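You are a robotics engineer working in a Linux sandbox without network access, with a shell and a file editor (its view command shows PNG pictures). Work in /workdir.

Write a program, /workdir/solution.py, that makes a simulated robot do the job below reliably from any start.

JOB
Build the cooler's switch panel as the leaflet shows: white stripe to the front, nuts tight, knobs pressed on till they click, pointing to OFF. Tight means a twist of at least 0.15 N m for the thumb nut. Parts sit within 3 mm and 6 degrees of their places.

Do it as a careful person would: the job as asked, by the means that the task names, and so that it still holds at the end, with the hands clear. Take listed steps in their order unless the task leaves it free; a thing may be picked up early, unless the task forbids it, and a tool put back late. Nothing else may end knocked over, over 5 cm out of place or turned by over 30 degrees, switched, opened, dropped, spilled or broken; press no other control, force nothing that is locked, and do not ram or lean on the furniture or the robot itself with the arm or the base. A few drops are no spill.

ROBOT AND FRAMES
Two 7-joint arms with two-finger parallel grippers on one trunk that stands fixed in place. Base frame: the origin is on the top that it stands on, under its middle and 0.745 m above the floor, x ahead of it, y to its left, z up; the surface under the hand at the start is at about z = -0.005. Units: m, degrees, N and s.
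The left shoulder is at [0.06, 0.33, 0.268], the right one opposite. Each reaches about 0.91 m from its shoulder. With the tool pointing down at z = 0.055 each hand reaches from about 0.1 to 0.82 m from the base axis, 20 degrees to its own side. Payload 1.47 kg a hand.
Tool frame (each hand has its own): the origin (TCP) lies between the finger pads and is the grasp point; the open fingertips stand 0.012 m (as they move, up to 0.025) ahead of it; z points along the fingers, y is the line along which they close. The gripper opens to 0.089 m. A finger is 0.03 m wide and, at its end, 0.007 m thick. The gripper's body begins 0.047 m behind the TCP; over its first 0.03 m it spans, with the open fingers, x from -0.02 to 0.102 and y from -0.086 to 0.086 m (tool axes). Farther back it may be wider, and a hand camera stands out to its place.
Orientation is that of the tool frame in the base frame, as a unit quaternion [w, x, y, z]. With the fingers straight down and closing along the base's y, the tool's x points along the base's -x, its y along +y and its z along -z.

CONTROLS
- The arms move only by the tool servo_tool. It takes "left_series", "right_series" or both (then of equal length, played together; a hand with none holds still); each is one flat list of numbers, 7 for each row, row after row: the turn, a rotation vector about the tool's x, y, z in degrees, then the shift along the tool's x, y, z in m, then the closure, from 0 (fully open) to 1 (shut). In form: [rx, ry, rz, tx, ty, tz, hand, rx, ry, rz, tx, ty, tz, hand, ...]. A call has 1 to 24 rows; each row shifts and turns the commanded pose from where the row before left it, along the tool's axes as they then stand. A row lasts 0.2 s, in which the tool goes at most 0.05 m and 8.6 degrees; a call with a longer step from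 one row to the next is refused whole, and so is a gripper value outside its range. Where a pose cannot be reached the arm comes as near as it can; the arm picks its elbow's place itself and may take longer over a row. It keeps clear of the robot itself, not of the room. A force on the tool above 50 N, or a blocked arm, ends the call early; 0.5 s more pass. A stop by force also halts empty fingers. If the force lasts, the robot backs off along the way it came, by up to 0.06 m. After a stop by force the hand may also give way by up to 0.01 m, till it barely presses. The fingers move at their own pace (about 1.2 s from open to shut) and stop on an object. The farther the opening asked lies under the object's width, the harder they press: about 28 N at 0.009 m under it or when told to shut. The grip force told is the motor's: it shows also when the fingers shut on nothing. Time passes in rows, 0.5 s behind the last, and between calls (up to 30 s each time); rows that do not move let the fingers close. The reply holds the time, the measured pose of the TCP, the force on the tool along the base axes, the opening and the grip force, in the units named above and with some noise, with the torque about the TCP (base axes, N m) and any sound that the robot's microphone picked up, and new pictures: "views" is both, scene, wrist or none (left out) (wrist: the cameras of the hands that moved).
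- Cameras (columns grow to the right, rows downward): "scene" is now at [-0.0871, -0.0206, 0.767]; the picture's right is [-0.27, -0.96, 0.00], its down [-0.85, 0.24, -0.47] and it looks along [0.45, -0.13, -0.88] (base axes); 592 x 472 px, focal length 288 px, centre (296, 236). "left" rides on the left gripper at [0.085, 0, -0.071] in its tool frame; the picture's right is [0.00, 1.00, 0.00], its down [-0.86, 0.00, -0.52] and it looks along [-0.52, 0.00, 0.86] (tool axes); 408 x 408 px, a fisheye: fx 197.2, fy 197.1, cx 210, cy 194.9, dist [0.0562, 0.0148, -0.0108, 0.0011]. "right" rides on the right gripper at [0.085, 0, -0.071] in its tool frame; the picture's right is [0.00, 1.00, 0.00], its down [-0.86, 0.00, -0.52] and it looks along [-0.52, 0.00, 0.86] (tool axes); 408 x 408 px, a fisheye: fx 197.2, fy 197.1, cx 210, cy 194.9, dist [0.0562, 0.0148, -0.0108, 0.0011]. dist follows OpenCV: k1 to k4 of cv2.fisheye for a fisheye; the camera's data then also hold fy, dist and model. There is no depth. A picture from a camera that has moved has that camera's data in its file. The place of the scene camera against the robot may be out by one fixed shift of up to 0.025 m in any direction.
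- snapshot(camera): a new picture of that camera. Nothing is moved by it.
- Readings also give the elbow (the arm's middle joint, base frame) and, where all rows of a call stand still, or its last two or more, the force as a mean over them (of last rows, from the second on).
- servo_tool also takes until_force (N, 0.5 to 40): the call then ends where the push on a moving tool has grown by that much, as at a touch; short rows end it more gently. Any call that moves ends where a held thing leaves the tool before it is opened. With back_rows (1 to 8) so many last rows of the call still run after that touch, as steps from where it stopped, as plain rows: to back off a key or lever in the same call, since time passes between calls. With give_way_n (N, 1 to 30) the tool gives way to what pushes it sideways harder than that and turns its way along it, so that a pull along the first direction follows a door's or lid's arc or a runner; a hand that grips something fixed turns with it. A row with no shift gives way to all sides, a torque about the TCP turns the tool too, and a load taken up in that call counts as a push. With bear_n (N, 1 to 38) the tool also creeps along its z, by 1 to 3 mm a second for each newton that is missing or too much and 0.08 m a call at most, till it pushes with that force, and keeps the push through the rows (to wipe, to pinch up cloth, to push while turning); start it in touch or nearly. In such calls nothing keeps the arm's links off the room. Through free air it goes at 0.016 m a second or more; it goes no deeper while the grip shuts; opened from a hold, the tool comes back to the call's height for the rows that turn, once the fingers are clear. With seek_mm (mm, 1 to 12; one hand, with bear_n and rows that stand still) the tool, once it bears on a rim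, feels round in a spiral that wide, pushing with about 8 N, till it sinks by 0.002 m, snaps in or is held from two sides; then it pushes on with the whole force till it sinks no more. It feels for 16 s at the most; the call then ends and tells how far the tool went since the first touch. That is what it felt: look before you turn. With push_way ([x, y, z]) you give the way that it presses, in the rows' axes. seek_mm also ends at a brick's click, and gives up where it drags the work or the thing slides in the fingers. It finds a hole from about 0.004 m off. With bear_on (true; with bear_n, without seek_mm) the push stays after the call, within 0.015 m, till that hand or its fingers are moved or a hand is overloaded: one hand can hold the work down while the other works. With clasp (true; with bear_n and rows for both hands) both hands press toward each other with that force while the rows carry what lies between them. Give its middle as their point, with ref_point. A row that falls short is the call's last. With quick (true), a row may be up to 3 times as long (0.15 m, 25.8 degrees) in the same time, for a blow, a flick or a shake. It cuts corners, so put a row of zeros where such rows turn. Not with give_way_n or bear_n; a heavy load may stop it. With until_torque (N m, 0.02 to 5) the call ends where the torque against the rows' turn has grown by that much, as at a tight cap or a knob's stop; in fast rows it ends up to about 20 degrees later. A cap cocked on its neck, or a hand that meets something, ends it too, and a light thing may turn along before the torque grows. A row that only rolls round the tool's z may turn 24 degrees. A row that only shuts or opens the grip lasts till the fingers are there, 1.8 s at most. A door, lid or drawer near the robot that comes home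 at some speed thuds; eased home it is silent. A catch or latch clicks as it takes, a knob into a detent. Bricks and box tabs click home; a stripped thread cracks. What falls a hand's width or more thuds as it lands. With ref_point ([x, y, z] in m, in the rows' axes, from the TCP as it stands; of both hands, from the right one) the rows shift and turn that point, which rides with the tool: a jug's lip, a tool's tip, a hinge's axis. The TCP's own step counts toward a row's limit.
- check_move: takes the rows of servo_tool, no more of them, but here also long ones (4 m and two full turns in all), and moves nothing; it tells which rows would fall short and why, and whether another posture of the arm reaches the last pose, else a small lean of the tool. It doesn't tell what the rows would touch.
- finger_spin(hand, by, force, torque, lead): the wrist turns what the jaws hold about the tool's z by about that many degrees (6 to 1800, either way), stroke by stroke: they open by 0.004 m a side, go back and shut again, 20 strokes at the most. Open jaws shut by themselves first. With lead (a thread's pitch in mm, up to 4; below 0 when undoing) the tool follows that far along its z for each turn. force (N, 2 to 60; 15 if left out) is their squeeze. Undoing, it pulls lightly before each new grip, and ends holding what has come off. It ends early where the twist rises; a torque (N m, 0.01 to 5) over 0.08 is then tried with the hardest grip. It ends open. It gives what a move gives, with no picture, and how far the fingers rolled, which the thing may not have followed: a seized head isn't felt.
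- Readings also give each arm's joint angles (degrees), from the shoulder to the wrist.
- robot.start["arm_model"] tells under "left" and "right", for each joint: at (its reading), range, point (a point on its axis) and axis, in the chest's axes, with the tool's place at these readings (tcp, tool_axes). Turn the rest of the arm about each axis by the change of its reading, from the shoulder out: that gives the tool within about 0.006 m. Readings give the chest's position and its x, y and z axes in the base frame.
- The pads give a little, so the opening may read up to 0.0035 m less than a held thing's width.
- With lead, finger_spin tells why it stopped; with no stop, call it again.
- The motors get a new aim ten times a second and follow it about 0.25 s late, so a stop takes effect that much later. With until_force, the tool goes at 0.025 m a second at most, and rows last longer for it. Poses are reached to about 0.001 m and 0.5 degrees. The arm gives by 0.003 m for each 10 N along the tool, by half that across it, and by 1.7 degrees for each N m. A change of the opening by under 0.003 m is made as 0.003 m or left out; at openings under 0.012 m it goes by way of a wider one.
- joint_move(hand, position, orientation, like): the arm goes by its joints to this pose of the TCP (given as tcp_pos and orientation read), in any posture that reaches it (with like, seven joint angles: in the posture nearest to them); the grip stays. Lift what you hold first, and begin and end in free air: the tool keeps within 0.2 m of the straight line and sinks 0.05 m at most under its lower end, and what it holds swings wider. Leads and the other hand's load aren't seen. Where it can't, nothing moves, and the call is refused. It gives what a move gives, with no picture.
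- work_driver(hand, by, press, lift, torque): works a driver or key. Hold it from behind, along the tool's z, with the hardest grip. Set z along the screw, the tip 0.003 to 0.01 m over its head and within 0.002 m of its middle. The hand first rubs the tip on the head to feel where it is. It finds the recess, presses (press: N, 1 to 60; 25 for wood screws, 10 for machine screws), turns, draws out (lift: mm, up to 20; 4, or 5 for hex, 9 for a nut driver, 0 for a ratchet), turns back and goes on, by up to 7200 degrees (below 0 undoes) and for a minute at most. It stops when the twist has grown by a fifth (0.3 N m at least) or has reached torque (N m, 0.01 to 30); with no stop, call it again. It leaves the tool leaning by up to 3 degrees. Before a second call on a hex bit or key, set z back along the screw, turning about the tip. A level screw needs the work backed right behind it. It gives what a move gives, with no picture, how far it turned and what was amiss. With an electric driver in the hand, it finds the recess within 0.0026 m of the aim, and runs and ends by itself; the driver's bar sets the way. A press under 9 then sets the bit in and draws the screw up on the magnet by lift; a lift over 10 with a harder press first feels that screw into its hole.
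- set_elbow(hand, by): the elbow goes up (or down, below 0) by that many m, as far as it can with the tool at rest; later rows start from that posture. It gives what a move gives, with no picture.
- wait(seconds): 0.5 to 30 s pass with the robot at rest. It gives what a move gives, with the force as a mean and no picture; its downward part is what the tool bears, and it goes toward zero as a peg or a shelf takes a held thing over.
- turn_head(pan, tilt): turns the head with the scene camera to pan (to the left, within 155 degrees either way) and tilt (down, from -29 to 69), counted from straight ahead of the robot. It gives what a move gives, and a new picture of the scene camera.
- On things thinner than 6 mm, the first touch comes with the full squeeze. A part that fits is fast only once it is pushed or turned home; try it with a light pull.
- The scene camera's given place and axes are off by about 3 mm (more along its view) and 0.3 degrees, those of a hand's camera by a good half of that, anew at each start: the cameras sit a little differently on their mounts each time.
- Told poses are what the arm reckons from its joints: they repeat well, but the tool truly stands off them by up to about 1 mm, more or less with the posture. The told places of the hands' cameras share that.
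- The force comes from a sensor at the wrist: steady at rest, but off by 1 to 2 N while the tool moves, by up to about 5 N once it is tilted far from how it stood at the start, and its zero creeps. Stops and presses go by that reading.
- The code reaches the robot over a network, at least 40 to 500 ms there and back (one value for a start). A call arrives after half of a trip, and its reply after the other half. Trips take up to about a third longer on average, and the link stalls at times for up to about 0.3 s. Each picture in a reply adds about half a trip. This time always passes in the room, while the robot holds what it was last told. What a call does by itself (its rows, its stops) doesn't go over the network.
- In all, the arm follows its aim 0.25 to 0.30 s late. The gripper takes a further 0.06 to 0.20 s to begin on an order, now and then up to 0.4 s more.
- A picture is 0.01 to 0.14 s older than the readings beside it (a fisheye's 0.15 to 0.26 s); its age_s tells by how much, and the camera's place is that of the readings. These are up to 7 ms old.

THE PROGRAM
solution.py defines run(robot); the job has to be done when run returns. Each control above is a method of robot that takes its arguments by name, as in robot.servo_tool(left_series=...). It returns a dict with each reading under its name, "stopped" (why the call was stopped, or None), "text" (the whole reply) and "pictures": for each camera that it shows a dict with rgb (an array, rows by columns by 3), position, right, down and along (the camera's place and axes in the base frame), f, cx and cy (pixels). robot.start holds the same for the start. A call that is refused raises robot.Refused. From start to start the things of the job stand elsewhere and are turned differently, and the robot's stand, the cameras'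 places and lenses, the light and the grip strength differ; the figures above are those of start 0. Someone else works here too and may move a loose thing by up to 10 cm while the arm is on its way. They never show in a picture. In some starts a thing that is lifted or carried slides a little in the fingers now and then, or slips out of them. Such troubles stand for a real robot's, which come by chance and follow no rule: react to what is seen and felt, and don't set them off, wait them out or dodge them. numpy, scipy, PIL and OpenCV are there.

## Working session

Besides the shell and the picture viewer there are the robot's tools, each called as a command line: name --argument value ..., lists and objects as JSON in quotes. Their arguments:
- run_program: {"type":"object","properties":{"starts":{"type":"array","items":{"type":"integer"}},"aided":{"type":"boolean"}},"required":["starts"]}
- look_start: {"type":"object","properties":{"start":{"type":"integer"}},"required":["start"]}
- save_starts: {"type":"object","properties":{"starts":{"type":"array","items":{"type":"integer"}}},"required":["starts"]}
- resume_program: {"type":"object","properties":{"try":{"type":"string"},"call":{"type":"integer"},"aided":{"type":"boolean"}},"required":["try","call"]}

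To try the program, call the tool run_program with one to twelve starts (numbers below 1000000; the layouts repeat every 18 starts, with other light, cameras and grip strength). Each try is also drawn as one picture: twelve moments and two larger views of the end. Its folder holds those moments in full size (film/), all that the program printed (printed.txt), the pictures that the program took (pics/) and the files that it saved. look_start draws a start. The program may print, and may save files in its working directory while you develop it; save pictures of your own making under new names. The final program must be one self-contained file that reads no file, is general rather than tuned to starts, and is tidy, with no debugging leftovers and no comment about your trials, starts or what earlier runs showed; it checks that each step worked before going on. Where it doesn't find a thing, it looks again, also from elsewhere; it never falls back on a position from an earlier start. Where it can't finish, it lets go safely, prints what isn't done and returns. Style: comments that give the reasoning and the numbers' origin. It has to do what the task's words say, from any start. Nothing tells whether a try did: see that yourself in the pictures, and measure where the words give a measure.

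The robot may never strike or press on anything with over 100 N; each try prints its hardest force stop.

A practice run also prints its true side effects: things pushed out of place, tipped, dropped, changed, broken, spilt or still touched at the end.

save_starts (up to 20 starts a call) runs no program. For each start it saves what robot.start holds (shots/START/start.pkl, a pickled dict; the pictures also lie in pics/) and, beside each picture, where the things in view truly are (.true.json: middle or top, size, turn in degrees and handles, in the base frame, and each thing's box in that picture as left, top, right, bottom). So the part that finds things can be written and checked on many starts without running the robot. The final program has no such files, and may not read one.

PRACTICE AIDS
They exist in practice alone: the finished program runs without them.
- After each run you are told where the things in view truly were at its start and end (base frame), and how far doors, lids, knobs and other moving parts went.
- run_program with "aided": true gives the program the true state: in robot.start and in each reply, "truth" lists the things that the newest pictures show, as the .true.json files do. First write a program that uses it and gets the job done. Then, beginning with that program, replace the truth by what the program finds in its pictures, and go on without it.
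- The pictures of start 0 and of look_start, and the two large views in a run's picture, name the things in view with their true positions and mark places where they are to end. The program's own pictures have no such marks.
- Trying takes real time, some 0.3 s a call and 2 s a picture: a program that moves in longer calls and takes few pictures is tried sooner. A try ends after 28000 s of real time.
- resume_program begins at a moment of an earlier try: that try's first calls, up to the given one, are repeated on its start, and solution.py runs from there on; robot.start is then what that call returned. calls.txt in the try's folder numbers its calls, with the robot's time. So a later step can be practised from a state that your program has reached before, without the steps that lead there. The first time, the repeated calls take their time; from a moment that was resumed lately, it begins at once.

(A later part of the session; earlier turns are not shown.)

```bash
cd /workdir && cat src/d_vision.py
```

```text
# ----------------------------------------------------------------------------
# Pictures
# ----------------------------------------------------------------------------

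def camera_of(picture):
    axes = np.c_[picture['right'], picture['down'], picture['along']]
    return pose(picture['position'], Rotation.from_matrix(axes).as_matrix())


def sample(image, uv):
    uv = np.asarray(uv, np.float32)
    return cv2.remap(image, uv[..., 0], uv[..., 1], cv2.INTER_CUBIC, borderMode=cv2.BORDER_REPLICATE)


class View:
    """One picture, with its camera's pose and with what stood in its way at the time."""

    def __init__(self, picture, told, arm, screens=(), neighbours=(), centres=np.zeros((0, 3)), radii=np.zeros(0)):
        self.picture, self.told, self.arm = picture, told, arm
        self.screens, self.neighbours, self.centres, self.radii = screens, neighbours, centres, radii
        self._rgb = None

    @property
    def rgb(self):
        if self._rgb is None:
            self._rgb = cv2.GaussianBlur(np.asarray(self.picture['rgb'], np.float32), (0, 0), 0.6)
        return self._rgb

    @property
    def camera(self):
        return self.told @ self.arm.lens_error if self.arm else self.told

    @property
    def eye(self):
        return self.camera[:3, 3]

    def pixels(self, local):
        """Pixels of points that are given in the camera's own frame."""
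        p = self.picture
        radius = norm(local[..., :2]) + 1e-12
        if p.get('model') == 'fisheye':
            angle = np.minimum(np.arctan2(radius, local[..., 2]), 1.5)
            scale = angle * np.polyval([*p['dist'][::-1], 1], angle ** 2) / radius
        else:
            scale = 1 / np.maximum(local[..., 2], 1e-3)
        # The told centre counts from the first pixel's corner, OpenCV from its middle.
        return local[..., :2] * scale[..., None] * [p['f'], p.get('fy', p['f'])] + [p['cx'] - 0.5, p['cy'] - 0.5]

    def project(self, points):
        return self.pixels(apply(inverse(self.camera), points))

    def shows(self, points, subject=None, grow=1.5 * MM):
        """Whether points are in plain view.  Low neighbours count only against points of a shape, the subject."""
        uv, eye = self.project(points), self.eye
        size = np.array(np.shape(self.picture['rgb'])[1::-1])
        ok = ((uv > 4) & (uv < size - 5)).all(-1)
        if self.arm:
            # The fisheye's corners are black and the gripper fills its lowest quarter.
            ok &= (norm(uv - size / 2) < 205) & (uv[..., 1] < self.picture['cy'] + 100)
        for screen in (*self.screens, *(self.neighbours if subject else ())):
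            if screen.pose is not None and screen.shape is not subject:
                ok[ok] = ~screen.hides(eye, points[ok], grow)
        rays, balls = points[ok] - eye, self.centres - eye
        along = np.clip(unit(rays) @ balls.T, 0, None)
        ok[ok] = ~((norm(balls) ** 2 - along ** 2 < (self.radii + grow) ** 2) & (along < norm(rays)[:, None])).any(1)
        return ok

    def bench_colour(self, point, subject):
        """The usual colour within 0.1 m of a point."""
        around = point + np.mgrid[-0.1:0.1:14j, -0.1:0.1:14j, 0:1].reshape(3, -1).T
        shown = self.shows(around, subject)
        rgb = sample(self.rgb, self.project(around)[None])[0]
        return np.maximum(np.median(rgb[shown] if shown.any() else rgb, 0), 1)


# ----------------------------------------------------------------------------
# Finding: pictures are laid together into a chart of the bench from above
# ----------------------------------------------------------------------------

def tint(rgb, bench):
    """Colours against the bench's, as lightness and two hues.  Shade only changes the first."""
    r, g, b = np.moveaxis(np.log((np.maximum(rgb, 0) / bench + 0.2) / 1.2), -1, 0)
    return np.stack([(r + g + b) / 3, r - g, (r + g) / 2 - b], -1).astype(np.float32)


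TINTS = tint(PALETTE, PALETTE[0])


def blurred(image, width):
    return cv2.GaussianBlur(np.asarray(image, np.float32), (0, 0), width)


class Chart:
    """A level slice through the things on the bench, in which all views agree on them."""
    CELL = 3 * MM

    def __init__(self, views, height, centre=(0.3, 0.0), span=(0.66, 1.08)):
        rows, columns = (2 * np.array(span) / (4 * self.CELL)).astype(int)
        self.corner = np.array([centre[0] - span[0], centre[1] - span[1], height])
        size = (4 * columns, 4 * rows)
        coarse = self.points(np.stack(np.mgrid[:rows, :columns], -1) * 4 + 1.5)
        total, self.weight = np.zeros((*size[::-1], 3), np.float32), np.full(size[::-1], 1e-9, np.float32)
        for view in views:
            shown = view.shows(coarse.reshape(-1, 3), grow=8 * MM).reshape(rows, columns)
            if shown.sum() < 30:
                continue
            sharpness = shown * (view.picture['f'] * (view.eye[2] - height) / norm(coarse - view.eye) ** 2) ** 2
            rgb = sample(view.rgb, cv2.resize(view.project(coarse), size))
            tints = tint(rgb, cv2.resize(self.bench_colour(rgb[2::4, 2::4], sharpness), size))
            weight = cv2.resize(sharpness, size, interpolation=cv2.INTER_NEAREST)
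            total += tints * weight[..., None]
            self.weight += weight
        self.tints = total / self.weight[..., None]

    @staticmethod
    def bench_colour(rgb, weight):
        """The bare bench's colour all over one view: the commonest colour, with its soft shadows."""
        logs = np.log(np.maximum(rgb, 0) + 10)

        def like(colour):
            off = logs - colour
            return (np.abs(off.mean(-1)) < 0.25) & (np.ptp(off, axis=-1) < 0.09) & (weight > 0)

        seen = logs[weight > 0]
        bare = max((like(c) for c in seen[::len(seen) // 25]), key=lambda mask: weight[mask].sum())
        usual = np.median(rgb[bare], 0)
        bare = like(np.log(usual + 10))[..., None] * np.ones(3)
        return (blurred(rgb * bare, 2.5) + 0.01 * usual) / (blurred(bare, 2.5) + 0.01) + 1e-3

    def points(self, cells):
        return self.corner + np.insert(np.asarray(cells, float), 2, 0, -1) * self.CELL

    def read(self, layer, points):
        cells = np.rint((points - self.corner)[..., :2] / self.CELL).astype(int)
        cells = np.clip(cells, 0, np.array(self.weight.shape) - 1)
        return layer[cells[..., 0], cells[..., 1]]

    def likeness(self, shape, yaw=0.0, rim=3):
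        """For each cell, how like the shape with a rim of bare bench it looks there (1 at best)."""
        n = int(norm(np.maximum(-shape.low, shape.high)[:2]) / self.CELL) + rim + 1
        grid = (self.points(np.stack(np.mgrid[-n:n + 1, -n:n + 1], -1)) - self.corner) @ turn(2, yaw)
        inside = ((grid >= shape.low) & (grid <= shape.high)).all(-1)
        label = np.zeros(inside.shape, int)
        label[inside] = shape.cast(20 * UP, grid[inside])[0]
        window = cv2.dilate(np.float32(label > 0), cv2.getStructuringElement(cv2.MORPH_ELLIPSE, (2 * rim + 1,) * 2))
        window = (window / window.sum())[..., None]
        pattern = blurred(TINTS[label], 0.8)
        mean = (pattern * window).sum((0, 1))

        def slide(image, kernel):
            return sum(cv2.filter2D(image[..., c], -1, kernel[..., c], borderType=cv2.BORDER_CONSTANT)
                       for c in range(kernel.shape[-1]))

        # Lin's concordance: 0 on any plain surface, and 1 only where the colours themselves agree.
        shared, plain = slide(self.tints, window * pattern), slide(self.tints, window * mean)
        power = slide((self.tints ** 2).sum(-1, keepdims=True), window) + (window * pattern ** 2).sum()
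        return 2 * (shared - plain) / (power - 2 * plain)

    def find(self, shape, yaws, where=True, rim=3):
        """The likeness and the pose of a shape where it fits best."""
        found = []
        for yaw in yaws:
            _, best, _, cell = cv2.minMaxLoc(self.likeness(shape, yaw, rim) * where)
            found.append((best, pose(self.points(cell[::-1]), yaw=yaw)))
        return max(found, key=lambda f: f[0])

    def wall(self, chassis):
        """The pose of the line behind the chassis where the grey bench meets the reddish wall."""
        along, back = np.meshgrid(np.arange(-0.7, 0.7, 0.01), np.arange(0.25, 0.7, 0.005))
        found = []
        for yaw in np.arange(-14.0, 14.1):
            frame = chassis @ pose(yaw=yaw)
            points = apply(frame, np.dstack([along, back, 0 * back]))
            red, seen = np.clip(self.read(self.tints, points)[..., 1], 0, 0.15), self.read(self.weight, points) > 1
            step = ((red[6:] - red[:-6]) * seen[6:] * seen[:-6]).sum(1)
            step = np.convolve(step, np.ones(5), 'same')
            found.append((step.max(), frame @ pose([0, back[step.argmax() + 3, 0], 0])))
        return max(found, key=lambda f: f[0])[1]


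# ----------------------------------------------------------------------------
# Measuring: fit a shape's outline to the edges in one or more pictures
# ----------------------------------------------------------------------------

def borders(view, shape, at):
    """Outline points where one colour meets another: points, pixels, normals, both labels."""
    eye = apply(inverse(at), view.eye)
    points, tangents = shape.outline(eye)
    pixel = norm(points - eye)[:, None] / view.picture['f']
    across = unit(np.cross(tangents, points - eye)) * pixel
    # Both colours have to be over a pixel wide, or blur would merge two edges.
    probes = np.concatenate([points + s * across for s in (-1.2, -0.1, 0.1, 1.2)])
    label = shape.cast(eye, probes)[0].reshape(4, -1)
    keep = (label[0] == label[1]) & (label[1] != label[2]) & (label[2] == label[3])
    keep &= (label != LABELS.index('any')).all(0)
    keep[keep] = view.shows(apply(at, points[keep]), shape)
    points, tangents, across = points[keep], tangents[keep], across[keep]
    uv, ahead, beside = view.project(apply(at, np.array([points, points + tangents * 1e-4, points + across])))
    normal = unit(ahead - uv)[:, ::-1] * [1, -1]
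    normal *= np.sign(((beside - uv) * normal).sum(1))[:, None]
    return points, uv, normal, label[1, keep], label[2, keep]


def contrast(step, before, after):
    """How strongly colour steps (points x samples x 3) go the way their labels promise."""
    promised = PALETTE[after] - PALETTE[before]
    signed = np.einsum('nkc,nc->nk', step, unit(promised))
    # Between like colours the light decides which side is brighter.
    return np.where(norm(promised)[:, None] > 60, signed, np.abs(step.sum(-1)) / np.sqrt(3))


def match(view, shape, at, reach):
    """Seeks each border point's edge within reach pixels: points, normals, pixels, weights."""
    points, uv, normal, before, after = borders(view, shape, at)
    if not len(points):
        return points, normal, uv, np.zeros(0)
    offsets = np.arange(-reach - 1, reach + 1.01, 0.5)
    profile = sample(view.rgb, uv[:, None] + offsets[:, None] * normal[:, None])
    slope = contrast(profile[:, 2:] - profile[:, :-2], before, after)
    left, mid, right = slope[:, :-2], slope[:, 1:-1], slope[:, 2:]
    peak = (mid >= left) & (mid > right) & (mid > 0)
    best = (peak * mid * np.exp(-(offsets[2:-2] / reach) ** 2)).argmax(1)
    left, mid, right, peak = (a[np.arange(len(best)), best] for a in (left, mid, right, peak))
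    found = offsets[2:-2][best] + peak * 0.25 * (left - right) / np.minimum(left - 2 * mid + right, -1e-6)
    # Grain gives slopes of about 3 grey levels a pixel.
    weight = peak * np.clip((mid - 3) / 9, 0, 1)
    return points, normal, uv + found[:, None] * normal, weight


def misfit(view, matched, at, camera=None):
    points, normal, found, _ = matched
    local = apply(inverse(view.camera if camera is None else camera) @ at, points)
    return ((view.pixels(local) - found) * normal).sum(1)


def solve(residual, weight, spread, width):
    """One robust Gauss-Newton step; spread is each unknown's prior scatter (0 keeps it fixed)."""
    spread = np.asarray(spread, float)
    x, free = np.zeros(len(spread)), np.flatnonzero(spread)
    r0 = residual(x)
    slope = np.stack([(residual(1e-5 * np.eye(len(x))[i]) - r0) / 1e-5 for i in free], 1)
    for _ in range(5):
        weighted = slope.T * weight / (1 + ((r0 + slope @ x[free]) / width) ** 2) ** 2
        x[free] = -np.linalg.solve(weighted @ slope + np.diag(spread[free] ** -2), weighted @ r0)
    return x


ON_BENCH = (0.01, 0.01, 0, 0, 0, 0.3)
LEVEL = (0.01, 0.01, 0.01, 0, 0, 0.3)
FREE = (0.01, 0.01, 0.01, 0.2, 0.2, 0.2)


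def refine(views, shape, at, spread=ON_BENCH, reaches=(5, 3, 2, 2)):
    """The pose near at that fits best, and the share of the outline that is found there."""
    quality = 0.0
    for reach in reaches:
        matched = [match(v, shape, at, reach) for v in views]
        weight = np.concatenate([m[3] for m in matched])
        if weight.sum() < 6:
            return at, 0.0

        def residual(x):
            return np.concatenate([misfit(v, m, nudged(at, x)) for v, m in zip(views, matched)])

        x = solve(residual, weight, spread, reach / 2)
        quality = np.mean(np.sqrt(weight) * (np.abs(residual(x)) < 0.9))
        at = nudged(at, x)
    return at, quality


def find_leaflet(views, chassis):
    """The leaflet's pose: the place behind the chassis where its outline lies on the most edges."""
    u = np.linspace(0.04, 0.96, 12)[:, None]
    corners = np.array([[x, 0, z] for x, z in ((-0.21, 0), (0.21, 0), (0.21, LEAFLET.high[2]), (-0.21, LEAFLET.high[2]))])
    rim = np.concatenate([a + u * (b - a) for a, b in zip(corners, np.roll(corners, -1, 0))])
    inward = np.repeat([UP, [-1, 0, 0], -UP, [1, 0, 0]], len(u), 0) * 8 * MM
    places = apply(chassis, np.mgrid[-0.25:0.25:0.01, 0.1:0.34:0.01, 0:1].reshape(3, -1).T)
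    found = []
    for yaw in yaw_of(chassis) + np.arange(-18, 18.1, 3):
        frame = pose(yaw=yaw) @ LEAFLET_LEAN
        score = 0
        for view in views:
            inner, outer = (sample(view.rgb, view.project(places[:, None] + apply(frame, rim + s * inward))) for s in (1, -1))
            # The median along each side leaves out a hand that hangs before it.
            step = np.median(np.log((np.abs(inner) + 20) / (np.abs(outer) + 20)).reshape(len(places), 4, -1, 3), 2)
            score = score + np.minimum(norm(step), 0.25).sum(1)
        found += [(score[i], shifted(frame, places[i])) for i in np.argsort(-score)[:3]]
    found.sort(key=lambda f: -f[0])
    return max((refine(views, LEAFLET_FACE, at, reaches=(6, 4, 3, 2)) for _, at in found[:6]), key=lambda f: f[1])




def calibrate(views, arms, thing):
    """Finds how each hand camera really sits on its mount, and with that where the thing is.

    Views of the thing from all sides tell how a camera is turned, its own fingers tell where it is.
    """
    own = [View(dict(arm.picture, rgb=np.mean([v.picture['rgb'] for v in views if v.arm is arm], 0)), arm.mount, arm)
           for arm in arms]
    for reach in (8, 5, 3, 2, 1.5):
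        near = [match(v, PADS, np.eye(4), reach) for v in own]
        far = [match(v, thing.shape, thing.pose, min(reach, 3)) for v in views]

        def residual(x):
            lens = {arm: nudged(arm.lens_error, step) for arm, step in zip(arms, x[6:].reshape(-1, 6))}
            places = [np.eye(4)] * len(own) + [nudged(thing.pose, x[:6])] * len(views)
            return np.concatenate([misfit(v, m, at, v.told @ lens[v.arm]) for v, m, at in zip(own + views, near + far, places)])

        weight = np.concatenate([3 * m[3] for m in near] + [m[3] for m in far])
        x = solve(residual, weight, LEVEL + (0.002, 0.002, 0.002, 0.003, 0.003, 0.003) * len(arms), reach / 2)
        thing.pose = nudged(thing.pose, x[:6])
        for arm, step in zip(arms, x[6:].reshape(-1, 6)):
            arm.lens_error = nudged(arm.lens_error, step)
    note('lens', *[np.r_[a.lens_error[:3, 3] * 1000, cv2.Rodrigues(a.lens_error[:3, :3])[0].ravel() * 57.3].round(2) for a in arms], thing.pose)  #D


def sketch(view, shape, at, points):
    """What rays through some points would meet of a shape on the bare bench: labels, places, tints."""
    eye, back = view.eye, inverse(at)
    label, share = shape.cast(apply(back, eye), apply(back, points))
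    bare = label == 0
    floor = apply(at, shape.rims()[0])[:, 2].min() + MM
    share[bare] = (eye[2] - floor) / np.maximum(eye[2] - points[bare, 2], MM)
    ends, tints = eye + (points - eye) * share[:, None], TINTS[label]
    # A thing shades the bench around its foot.
    tints[bare, 0] = -0.25 * np.exp(-shape.distance(apply(back, ends[bare])) / 0.012)
    return label, ends, tints


def aim(views, shape, poses, span):
    """Shifts each of some poses at one place to where it explains the colours best: gains, poses."""
    cell, inner = shape.size / 12, 18
    outer = inner + int(span / cell) + 1
    steps = np.stack(np.mgrid[-outer:outer + 1, -outer:outer + 1, 0:1], -1)[:, :, 0] * cell
    grid = apply(poses[0], shape.middle) + steps
    core = grid[outer - inner:outer + inner + 1, outer - inner:outer + inner + 1]
    gains = np.zeros((len(poses), *[2 * (outer - inner) + 1] * 2))
    for view in views:
        shown = view.shows(grid.reshape(-1, 3), shape).reshape(grid.shape[:2])
        tints = tint(sample(view.rgb, view.project(grid)), view.bench_colour(grid[outer, outer], shape)) * shown[..., None]
        for gain, at in zip(gains, poses):
            pattern = sketch(view, shape, at, core.reshape(-1, 3))[2].reshape(core.shape)
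            gain += 2 * cv2.matchTemplate(tints, pattern, cv2.TM_CCORR)
            # Gloss and blur leave the colours at about 0.7 of their strength.
            gain -= 0.7 * cv2.matchTemplate(np.float32(shown), (pattern ** 2).sum(-1), cv2.TM_CCORR)
    shifts = steps[inner:-inner, inner:-inner].reshape(-1, 3)
    return gains.max((1, 2)), [shifted(at, shifts[gain.argmax()]) for gain, at in zip(gains, poses)]


def colours_about(view, shape, at, points):
    """Labels, promised tints and seen colours along the rays through some points of a shape's frame."""
    label, ends, tints = sketch(view, shape, at, apply(at, points))
    shown = view.shows(ends, shape)
    return label[shown], tints[shown], sample(view.rgb, view.project(ends)[None])[0][shown]


def surroundings(shape):
    """Points scattered through the shape's box and 12 mm around it."""
    rim = np.array([12, 12, 0]) * MM
    return np.random.default_rng(0).uniform(shape.low - rim, shape.high + rim, (500, 3))


def resemblance(views, shape, at):
    """How well the colours in the views agree with the shape standing on bare bench at a pose (1 at best)."""
    samples = []
    for view in views:
        label, promised, rgb = colours_about(view, shape, at, surroundings(shape))
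        bare = label == 0
        if min(bare.sum(), (~bare).sum()) > 20:
            seen = tint(rgb, view.bench_colour(apply(at, shape.middle), shape))
            samples.append((seen, promised, np.where(bare, 1 - bare.mean(), bare.mean())))
    if not samples:
        return 0.0
    a, b, w = map(np.concatenate, zip(*samples))
    plain = (w @ a) @ (w @ b) / w.sum()
    return 2 * (w @ (a * b).sum(1) - plain) / (w @ (a * a + b * b).sum(1) - 2 * plain)


def mark_evidence(views, shape, at, colour, otherwise):
    """Roughly how many pixels say that the shape's solids of one colour are where the pose puts them.

    Pixels that show the colour that would be there otherwise count against; hidden ones don't count.
    """
    k, total = np.flatnonzero(shape.label == LABELS.index(colour)), 0.0
    spread = np.random.default_rng(0).uniform(-0.7, 0.7, (40, 1, 3))
    points = (shape.centre[k] + spread * shape.half[k]).reshape(-1, 3)
    plain = LABELS.index(otherwise)
    way = tint(PALETTE[shape.label[k[0]]], PALETTE[plain])
    for view in views:
        label, _, rgb = colours_about(view, shape, at, np.concatenate([points, surroundings(shape)]))
        if (label == plain).sum() > 10:
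            found = tint(rgb[label == shape.label[k[0]]], np.maximum(np.median(rgb[label == plain], 0), 1))
            scale = view.picture['f'] / norm(view.eye - at[:3, 3]) * MM
            total += np.clip(found @ way / (way @ way) - 0.2, -0.2, 1).sum() * scale ** 2
    return total
```

```bash
cd /workdir && cat src/e_body.py src/f_arm.py
```

```text
# ----------------------------------------------------------------------------
# The robot's body: kinematics and a coat of balls for clearance
# ----------------------------------------------------------------------------

# Steps from joint to joint with all joints at zero, worked out from arm_model.
# The left arm is the right one's mirror image.
SHOULDER = {'left': np.array([0.06, 0.33, 0.268]), 'right': np.array([0.06, -0.33, 0.268])}
SENSE = {'left': np.array([-1, 1, -1, 1, -1, 1, -1]), 'right': np.ones(7)}
STEPS = np.array([[0, 0, 0], [0, 0, 0], [0, 0, 293], [52.5, 0, 0], [-77.5, 0, 342.5], [0, 0, 0], [-76, 0, 97]]) * MM
TOOL_LENGTH = 0.1498
RANGES = np.array([[-175, 175], [-116, 118], [-175, 175], [-3, 181], [-175, 175], [-95, 178], [-175, 175]])

# Link (7 is the tool), centre and radius in mm, laid over pictures of the arms.
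BALLS = np.array([
    (0, 0, 0, -255, 62), (0, 0, 0, -200, 48), (0, 0, 0, -150, 48), (0, 0, 0, -100, 50), (0, 0, 0, -50, 52),
    (0, 0, -15, 0, 55), (0, 0, 30, 0, 55),
    (1, 0, 70, 0, 54), (1, 0, 82, 60, 40), (1, 0, 72, 125, 50), (1, 0, 30, 135, 52), (1, 0, 0, 150, 52),
    (2, 0, 0, -80, 48), (2, 20, 0, -40, 50), (2, 52, 25, 0, 52), (2, 52, -25, 0, 50),
    (3, 0, -62, 0, 46), (3, -35, -70, 55, 36), (3, -75, -58, 115, 44), (3, -77, 0, 108, 50),
    (4, 0, 0, -175, 46), (4, 0, 0, -125, 46), (4, 0, -48, -70, 38), (4, 0, -55, 0, 40),
    (5, 0, 0, 0, 45), (5, -76, 0, -22, 46), (5, -76, 0, 15, 44), (5, -76, 0, 55, 42),
    (7, 0, 0, -145, 42), (7, 0, 0, -110, 42), (7, -38, 0, -97, 24), (7, 0, 30, -70, 24), (7, 0, -30, -70, 24),
    (7, 90, 0, -86, 23), (7, 58, 0, -108, 14),
])
PILLAR = Shape(box('slate', -92, 80, -76, 76, -15, 2), cyl('white', 64, 0, 22), cyl('white', 48, 0, 260),
               box('white', -105, 0, -28, 28, 15, 50))
MAST = Shape(cyl('grey', 54, -15, 48), cyl('black', 44, 48, 85), box('black', -70, 68, -23, 23, 85, 104),
             cyl('black', 36, 88, 114, x=-78))
POLE = Shape(box('black', -16, 16, -16, 16, 0, 660), box('black', -100, 120, -110, 110, 640, 800))
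POLE_POSE = pose([0, 0, 0.1], turn(1, -14))


def finger_balls(gap):
    """Rows like those of BALLS for the fingertips' corners, the fingers and the knuckles."""
    g, tip = gap / 2 / MM, fingertip(gap) / MM
    half = [(x, g + y, tip, 0) for x in (-15, -7.5, 0, 7.5, 15) for y in (0, 7)]
    half += [(x, g + 6, tip - z, 6) for x in (-10, 0, 10) for z in (24, 36)] + [(0, g * 0.6 + 36, -48, 22)]
    return np.array([(7, x, s * y, z, radius) for x, y, z, radius in half for s in (1, -1)])


def link_frames(side, joints):
    """Origins (..., 8, 3) and axes (..., 8, 3, 3) of the seven links and the tool."""
    joints = np.asarray(joints) * SENSE[side]
    origin, axes, origins, frames = SHOULDER[side], np.eye(3), [], []
    for i in range(7):
        origin = origin + axes @ STEPS[i]
        axes = axes @ turn(2 - i % 2, joints[..., i])
        origins.append(np.broadcast_to(origin, axes.shape[:-1]))
        frames.append(axes)
    origins.append(origin + axes[..., 2] * TOOL_LENGTH)
    frames.append(axes * [-1, -1, 1])
    return np.stack(origins, -2), np.stack(frames, -3)


def tool_at(side, joints):
    origins, frames = link_frames(side, joints)
    return pose(origins[7], frames[7])


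def ball_centres(side, joints, balls=BALLS):
    origins, frames = link_frames(side, joints)
    link, local = balls[:, 0].astype(int), balls[:, 1:4] * MM
    local[link < 7, 1] *= SENSE[side][0]
    return origins[..., link, :] + np.einsum('...nij,nj->...ni', frames[..., link, :, :], local)


def postures(side, tool, rolls=np.arange(-168, 169, 4.0)):
    """All joint sets that give a tool pose, solved exactly for a row of last-joint angles."""
    axes6 = (tool[:3, :3] * [-1, -1, 1]) @ turn(2, -rolls)
    wrist = tool[:3, 3] - tool[:3, 2] * TOOL_LENGTH - axes6 @ STEPS[6] - SHOULDER[side]
    upper, fore = STEPS[2] + STEPS[3], STEPS[4]

    def slope(v):
        return np.degrees(np.arctan2(v[..., 0], v[..., 2]))

    found = []
    with np.errstate(invalid='ignore'):
        cos = (norm(wrist) ** 2 - norm(upper) ** 2 - norm(fore) ** 2) / (2 * norm(upper) * norm(fore))
        q4 = np.degrees(np.arccos(cos)) + slope(upper) - slope(fore)
        in4, in6 = turn(1, -q4) @ upper + fore, np.einsum('nji,nj->ni', axes6, wrist)
        first = np.degrees(np.arcsin(-in6[:, 1] / in4[:, 0]))
        for q5 in (first, 180 - first):
            q6 = slope(np.einsum('nij,nj->ni', turn(2, -q5), in4)) - slope(in6)
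            m = axes6 @ turn(1, -q6) @ turn(2, -q5) @ turn(1, -q4)
            for s in (1, -1):
                q1, q3 = np.degrees(np.arctan2([s * m[:, 1, 2], s * m[:, 2, 1]], [s * m[:, 0, 2], -s * m[:, 2, 0]]))
                found.append(np.c_[q1, s * np.degrees(np.arccos(m[:, 2, 2])), q3, q4, q5, q6, rolls])
        joints = wrap(np.concatenate(found))
    return joints[slack(joints) > 6] * SENSE[side]


def slack(joints):
    """Degrees left to the nearest joint's end."""
    return np.minimum(joints - RANGES[:, 0], RANGES[:, 1] - joints).min(-1)


def self_gap(centres):
    """Room between an arm's forearm and hand on one side and its pillar and upper arm on the other."""
    near, far = BALLS[:, 0] <= 1, BALLS[:, 0] >= 4
    between = norm(centres[..., near, None, :] - centres[..., None, far, :])
    return (between - (BALLS[near, 4, None] + BALLS[far, 4]) * MM).min((-1, -2))


def downward(yaw, pitch=0.0):
    """Tool axes with the fingers down, the camera behind them, leaning ahead by pitch."""
    return turn(2, yaw) @ turn(1, -pitch) @ np.diag([-1.0, 1, -1])


# ----------------------------------------------------------------------------
# The room and the arms.  The robot's own controls don't see the room, so every
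# posture and every way is checked here first.
# ----------------------------------------------------------------------------

class Room:
    """What is known of the surroundings."""

    def __init__(self, robot):
        self.height = -0.005  # The bench top as told, until the cameras have measured it.
        self.body = [Thing('mast', MAST, pose()), Thing('pole', POLE, POLE_POSE),
                     *[Thing('pillar', PILLAR, pose(at * [1, 1, 0])) for at in SHOULDER.values()]]
        self.wall, self.leaflet = Thing('wall', WALL), Thing('leaflet', LEAFLET)
        self.chassis, self.parts = Thing('chassis', CHASSIS), all_parts()
        self.arms = [Arm(robot, self, side) for side in SHOULDER]

    def things(self, but=None):
        """All that lies or stands on the bench."""
        return [t for t in (self.leaflet, self.chassis, *self.parts) if t.pose is not None and t is not but]

    def gaps(self, centres, radii, but=None):
        """The room that a set of balls has to spare, with one column for each obstacle."""
        # Big balls are links, whose place the servo may shift; the fingertips go where they are told.
        margin = np.where(radii > 0.03, 0.02, np.where(radii > 0.01, 0.005, 0.001))
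        columns = [centres[..., 2] - self.height - radii - margin]
        columns += [t.gap(centres, radii + margin) for t in self.things(but)]
        columns += [t.gap(centres, radii + 0.01) for t in self.body]
        if self.wall.pose is not None:
            columns.append(self.wall.gap(centres, radii + 0.03))
        return np.stack(columns, -1).min(-2)

    def view(self, picture, arm=None, joints=None):
        """The view of a picture just taken or, with joints, of one that arm could take from there."""
        screens = self.body + [t for t in self.things() if t is self.leaflet]
        centres, radii, told = [], [], camera_of(picture)
        for a in self.arms:
            at = joints if a is arm and joints is not None else a.joints
            balls = BALLS[BALLS[:, 0] < 5] if a is arm else BALLS
            centres.append(ball_centres(a.side, at, balls))
            radii.append(balls[:, 4] * MM)
            screens.append(Thing('fingers', finger_shape(a.gap), a.tool if at is a.joints else tool_at(a.side, at)))
        if joints is not None:
            told = tool_at(arm.side, joints) @ arm.mount
        return View(picture, told, arm, screens, [self.chassis, *self.parts], np.concatenate(centres), np.concatenate(radii))


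def rows_between(start, target, step):
    """Servo rows, without the closure, along the straight line between two poses."""
    twist = Rotation.from_matrix(start[:3, :3].T @ target[:3, :3]).as_rotvec()
    way = start[:3, :3].T @ (target[:3, 3] - start[:3, 3])
    count = int(np.ceil(max(norm(way) / step, np.degrees(norm(twist)) / 8, 0.5)))
    return [[*np.degrees(twist / count), *Rotation.from_rotvec(-twist * i / count).apply(way / count)]
            for i in range(count)]


STILL = [0.0] * 6
OPEN = 0.089


class Arm:
    def __init__(self, robot, room, side):
        self.robot, self.room, self.side = robot, room, side
        self.read(robot.start)
        self.closure = 1 - min(self.gap / OPEN, 1)
        self.picture = robot.start['pictures'][side]
        self.mount = inverse(self.tool) @ camera_of(self.picture)
        self.lens_error, self.calibrated = np.eye(4), False
        self.load, self.in_hand = None, None
        self.random = np.random.default_rng(0)

    @property
    def other(self):
        return next(a for a in self.room.arms if a is not self)

    def read(self, reply):
        w, x, y, z = reply[self.side + '_orientation']
        self.tool = pose(reply[self.side + '_tcp_pos'], Rotation.from_quat([x, y, z, w]).as_matrix())
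        self.joints = np.array(reply[self.side + '_joint angles'])
        self.force = np.array(reply[self.side + '_wrist_force'])
        self.gap = reply[self.side + '_finger_gap']

    def call(self, control, **arguments):
        reply = getattr(self.robot, control)(**arguments)
        for arm in self.room.arms:
            arm.read(reply)
        if self.load:
            self.load.pose = self.tool @ self.in_hand
        return reply

    def series(self, rows):
        return {self.side + '_series': [float(v) for row in rows for v in (*row, self.closure)]}

    def servo(self, rows, **options):
        """Plays rows.  A stop is trouble unless the call asked for one."""
        for first in range(0, len(rows), 24):
            reply = self.call('servo_tool', **self.series(rows[first:first + 24]), **options)
            if reply['stopped']:
                if 'until_force' not in options and 'seek_mm' not in options:
                    raise Trouble(reply['stopped'])
                break
        return reply

    def slide(self, target, step=0.02, **options):
        return self.servo(rows_between(self.tool, target, step), **options)

    def can_slide(self, target):
        rows = rows_between(self.tool, target, 0.03)
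        return 'fall short' not in self.robot.check_move(**self.series(rows))['text']

    def settle(self, target, tolerance=0.25 * MM):
        """Brings the tool over target more finely than one move does.

        The joints stick through steps under a millimetre, so each correction goes by
        way of a point 5 mm higher and a little aside, which sets them all sliding alike.
        """
        outward = unit((target[:3, 3] - SHOULDER[self.side]) * [1, 1, 0])
        detour = nudged(target, [*(5 * UP + 2 * np.cross(UP, outward)) * MM, 0, 0, 0.02])
        for _ in range(5):
            self.servo(rows_between(self.tool, detour, 0.02) + rows_between(detour, target, 0.003))
            if norm((self.tool - target)[:2, 3]) < tolerance:
                break

    def grip(self, gap):
        self.closure = float(np.clip(1 - gap / OPEN, 0, 1))
        self.servo([STILL])

    def look(self):
        """A picture from the hand.  It lags by a quarter second, hence the row of rest."""
        return self.room.view(self.servo([STILL], views='wrist')['pictures'][self.side], self)

    def coat(self, gap):
        """The balls that move through the room, with the corners of what is held."""
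        balls = [BALLS[9:], finger_balls(gap)]
        if self.load:
            points = self.load.shape.rims()[0]
            points = apply(self.in_hand, points[::len(points) // 30 + 1]) / MM
            balls.append([(7, *p, 2) for p in points])
        return np.concatenate(balls)

    def spare(self, joints, gap, but=None):
        """The room to spare in each of some postures, with one column for each obstacle."""
        balls = self.coat(gap)
        gaps = self.room.gaps(ball_centres(self.side, joints, balls), balls[:, 4] * MM, but)
        # The robot's own guard sets in where the balls are 16 to 22 mm apart.
        return np.c_[gaps, self_gap(ball_centres(self.side, joints)) - 0.02]

    def between(self, joints, others):
        """The least room between this arm in each of some postures and the other in any of its."""
        theirs = ball_centres(self.other.side, np.atleast_2d(others))
        gaps = [cdist(centres, theirs.reshape(-1, 3)) - (BALLS[:, 4:] + np.tile(BALLS[:, 4], len(theirs))) * MM
                for centres in ball_centres(self.side, np.atleast_2d(joints))]
        return np.min(gaps, (1, 2))

    def plain_postures(self, count, heights, pitches=(0,)):
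        """Random postures with the whole arm in one upright plane."""
        found = []
        while len(found) < count:
            place = SHOULDER[self.side] * [1, 1, 0] + [self.random.uniform(0.2, 0.55), 0, self.random.uniform(*heights)]
            joints = postures(self.side, pose(place, downward(180, self.random.choice(pitches))), np.zeros(1))
            for q in np.repeat(joints[np.abs(joints[:, 4]) < 1][:1], 4, 0):
                q[[0, 6]] = self.random.uniform(-160, 160, 2)
                found.append(q)
        return np.array(found)

    def nearest_posture(self, tool, like):
        joints = postures(self.side, tool, np.clip(like[6] * SENSE[self.side][6] + np.arange(-30, 30.1), -168, 168))
        return joints[np.abs(joints - like).sum(1).argmin()] if len(joints) else None

    def route(self, goal, barred):
        """Postures that lead to goal by straight, clear joint moves (a lazily checked road map)."""
        def spare(joints):
            apart_by = self.between(joints, self.other.joints) - 0.05
            # Loose parts are 40 mm tall at most, and may have been moved since they were seen.
            aloft = link_frames(self.side, joints)[0][:, 7, 2] - self.room.height - 0.085
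            return np.c_[self.spare(joints, self.gap, self.load), apart_by, aloft]

        def clear(a, b):
            way = np.linspace(a, b, int(np.abs((b - a) * WEIGHTS).max() / 3) + 3)
            gaps, tips = spare(way), link_frames(self.side, way)[0][:, 7]
            # joint_move takes a way of its own if the straight one swings 0.2 m wide or sinks 0.05 m.
            direct = cdist(tips, np.linspace(tips[0], tips[-1], 20)).min(1).max() < 0.16
            direct &= tips[:, 2].min() > min(tips[0, 2], tips[-1, 2]) - 0.035
            return direct and (gaps >= np.minimum(np.minimum(gaps[0], gaps[-1]) - 0.003, 0.015)).all()

        ends = np.array([self.joints, goal])
        raised = [self.nearest_posture(shifted(tool, lift * UP + out * unit(tool[:3, 3] - SHOULDER[self.side]) * [1, 1, 0]), q)
                  for q, tool in zip(ends, (self.tool, tool_at(self.side, goal)))
                  for lift in (0.03, 0.1, 0.22) for out in (-0.1, 0, 0.15)]
        plain = self.plain_postures(160, (0.1, 0.42))
        plain[::2, 6] = ends[self.random.integers(2, size=len(plain[::2])), 6]
        stops = np.array([q for q in raised if q is not None] + [*plain, *np.linspace(*ends, 5)[1:-1]])
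        nodes = np.concatenate([ends, stops[spare(stops).min(1) > 0.01]])
        # Low ways are preferred, since a part may slip out of the fingers.
        heights = link_frames(self.side, nodes)[0][:, 7, 2]
        cost = cdist(nodes * WEIGHTS, nodes * WEIGHTS) + 20 + 100 * (heights + heights[:, None])
        for a, b in barred:
            cost[np.ix_(norm(nodes - a) < 10, norm(nodes - b) < 10)] = 0
        passed = np.zeros(cost.shape, bool)
        for _ in range(400):
            before, path = dijkstra(cost, indices=0, return_predecessors=True)[1], [1]
            if before[1] < 0:
                break
            while path[0]:
                path.insert(0, before[path[0]])
            for a, b in zip(path, path[1:]):
                passed[a, b] = passed[a, b] or clear(nodes[a], nodes[b])
                if not passed[a, b]:
                    cost[a, b] = cost[b, a] = 0
                    break
            else:
                return nodes[path[1:]]
        raise NoWay(f'the {self.side} arm has no clear way')

    def follow(self, goal):
        """Moves through free air into the posture goal, while the other arm stays put."""
        barred = []
        for _ in range(4):
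            for joints in self.route(goal, barred):
                tool = tool_at(self.side, joints)
                x, y, z, w = Rotation.from_matrix(tool[:3, :3]).as_quat().tolist()
                try:
                    reply = self.call('joint_move', hand=self.side, position=tool[:3, 3].tolist(),
                                      orientation=[w, x, y, z], like=joints.tolist())
                except self.robot.Refused:
                    note('refused', self.side, self.joints, joints)  #D
                    barred.append((self.joints, joints))
                    break
                note('move', self.side, tool[:3, 3], joints.round(), 'off', np.abs(joints - self.joints).max())  #D
                if reply['stopped']:
                    raise Trouble(reply['stopped'])
            else:
                return
        raise NoWay(f'the {self.side} arm refuses the move')

    def travel(self, goal):
        """Moves into the posture goal; the other arm withdraws first if it is in the way."""
        way = np.linspace(self.joints, goal, 6)
        try:
            if self.between(way[1:], self.other.joints).min() < 0.09:
                self.other.withdraw(way, 0.2)
            self.follow(goal)
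        except NoWay:
            self.other.withdraw(way, 0.4)
            self.follow(goal)

    def withdraw(self, others, distance):
        """Goes to a nearby posture that keeps that distance from some postures of the other arm."""
        if self.between(self.joints, others)[0] > distance - 0.1:
            return
        joints = self.plain_postures(200, (0.15, 0.35))
        joints = joints[(self.spare(joints, self.gap).min(1) > 0.02) & (self.between(joints, self.other.joints) > 0.07)]
        cost = norm((joints - self.joints) * WEIGHTS) - 2000 * np.minimum(self.between(joints, others), distance)
        joints = joints[np.argsort(cost)]
        while len(joints):
            try:
                return self.follow(joints[0])
            except NoWay:
                # The mast or the wall bars this swing, and so all wider ones.
                swing = joints[:, 0] - self.joints[0]
                joints = joints[swing * np.sign(swing[0]) < abs(swing[0]) - 15]
        raise NoWay(f'the {self.side} arm cannot withdraw')


# How far a degree of each joint moves the hand, against a degree of the first.
WEIGHTS = np.array([1, 1, 0.8, 0.8, 0.6, 0.6, 0.35])
```

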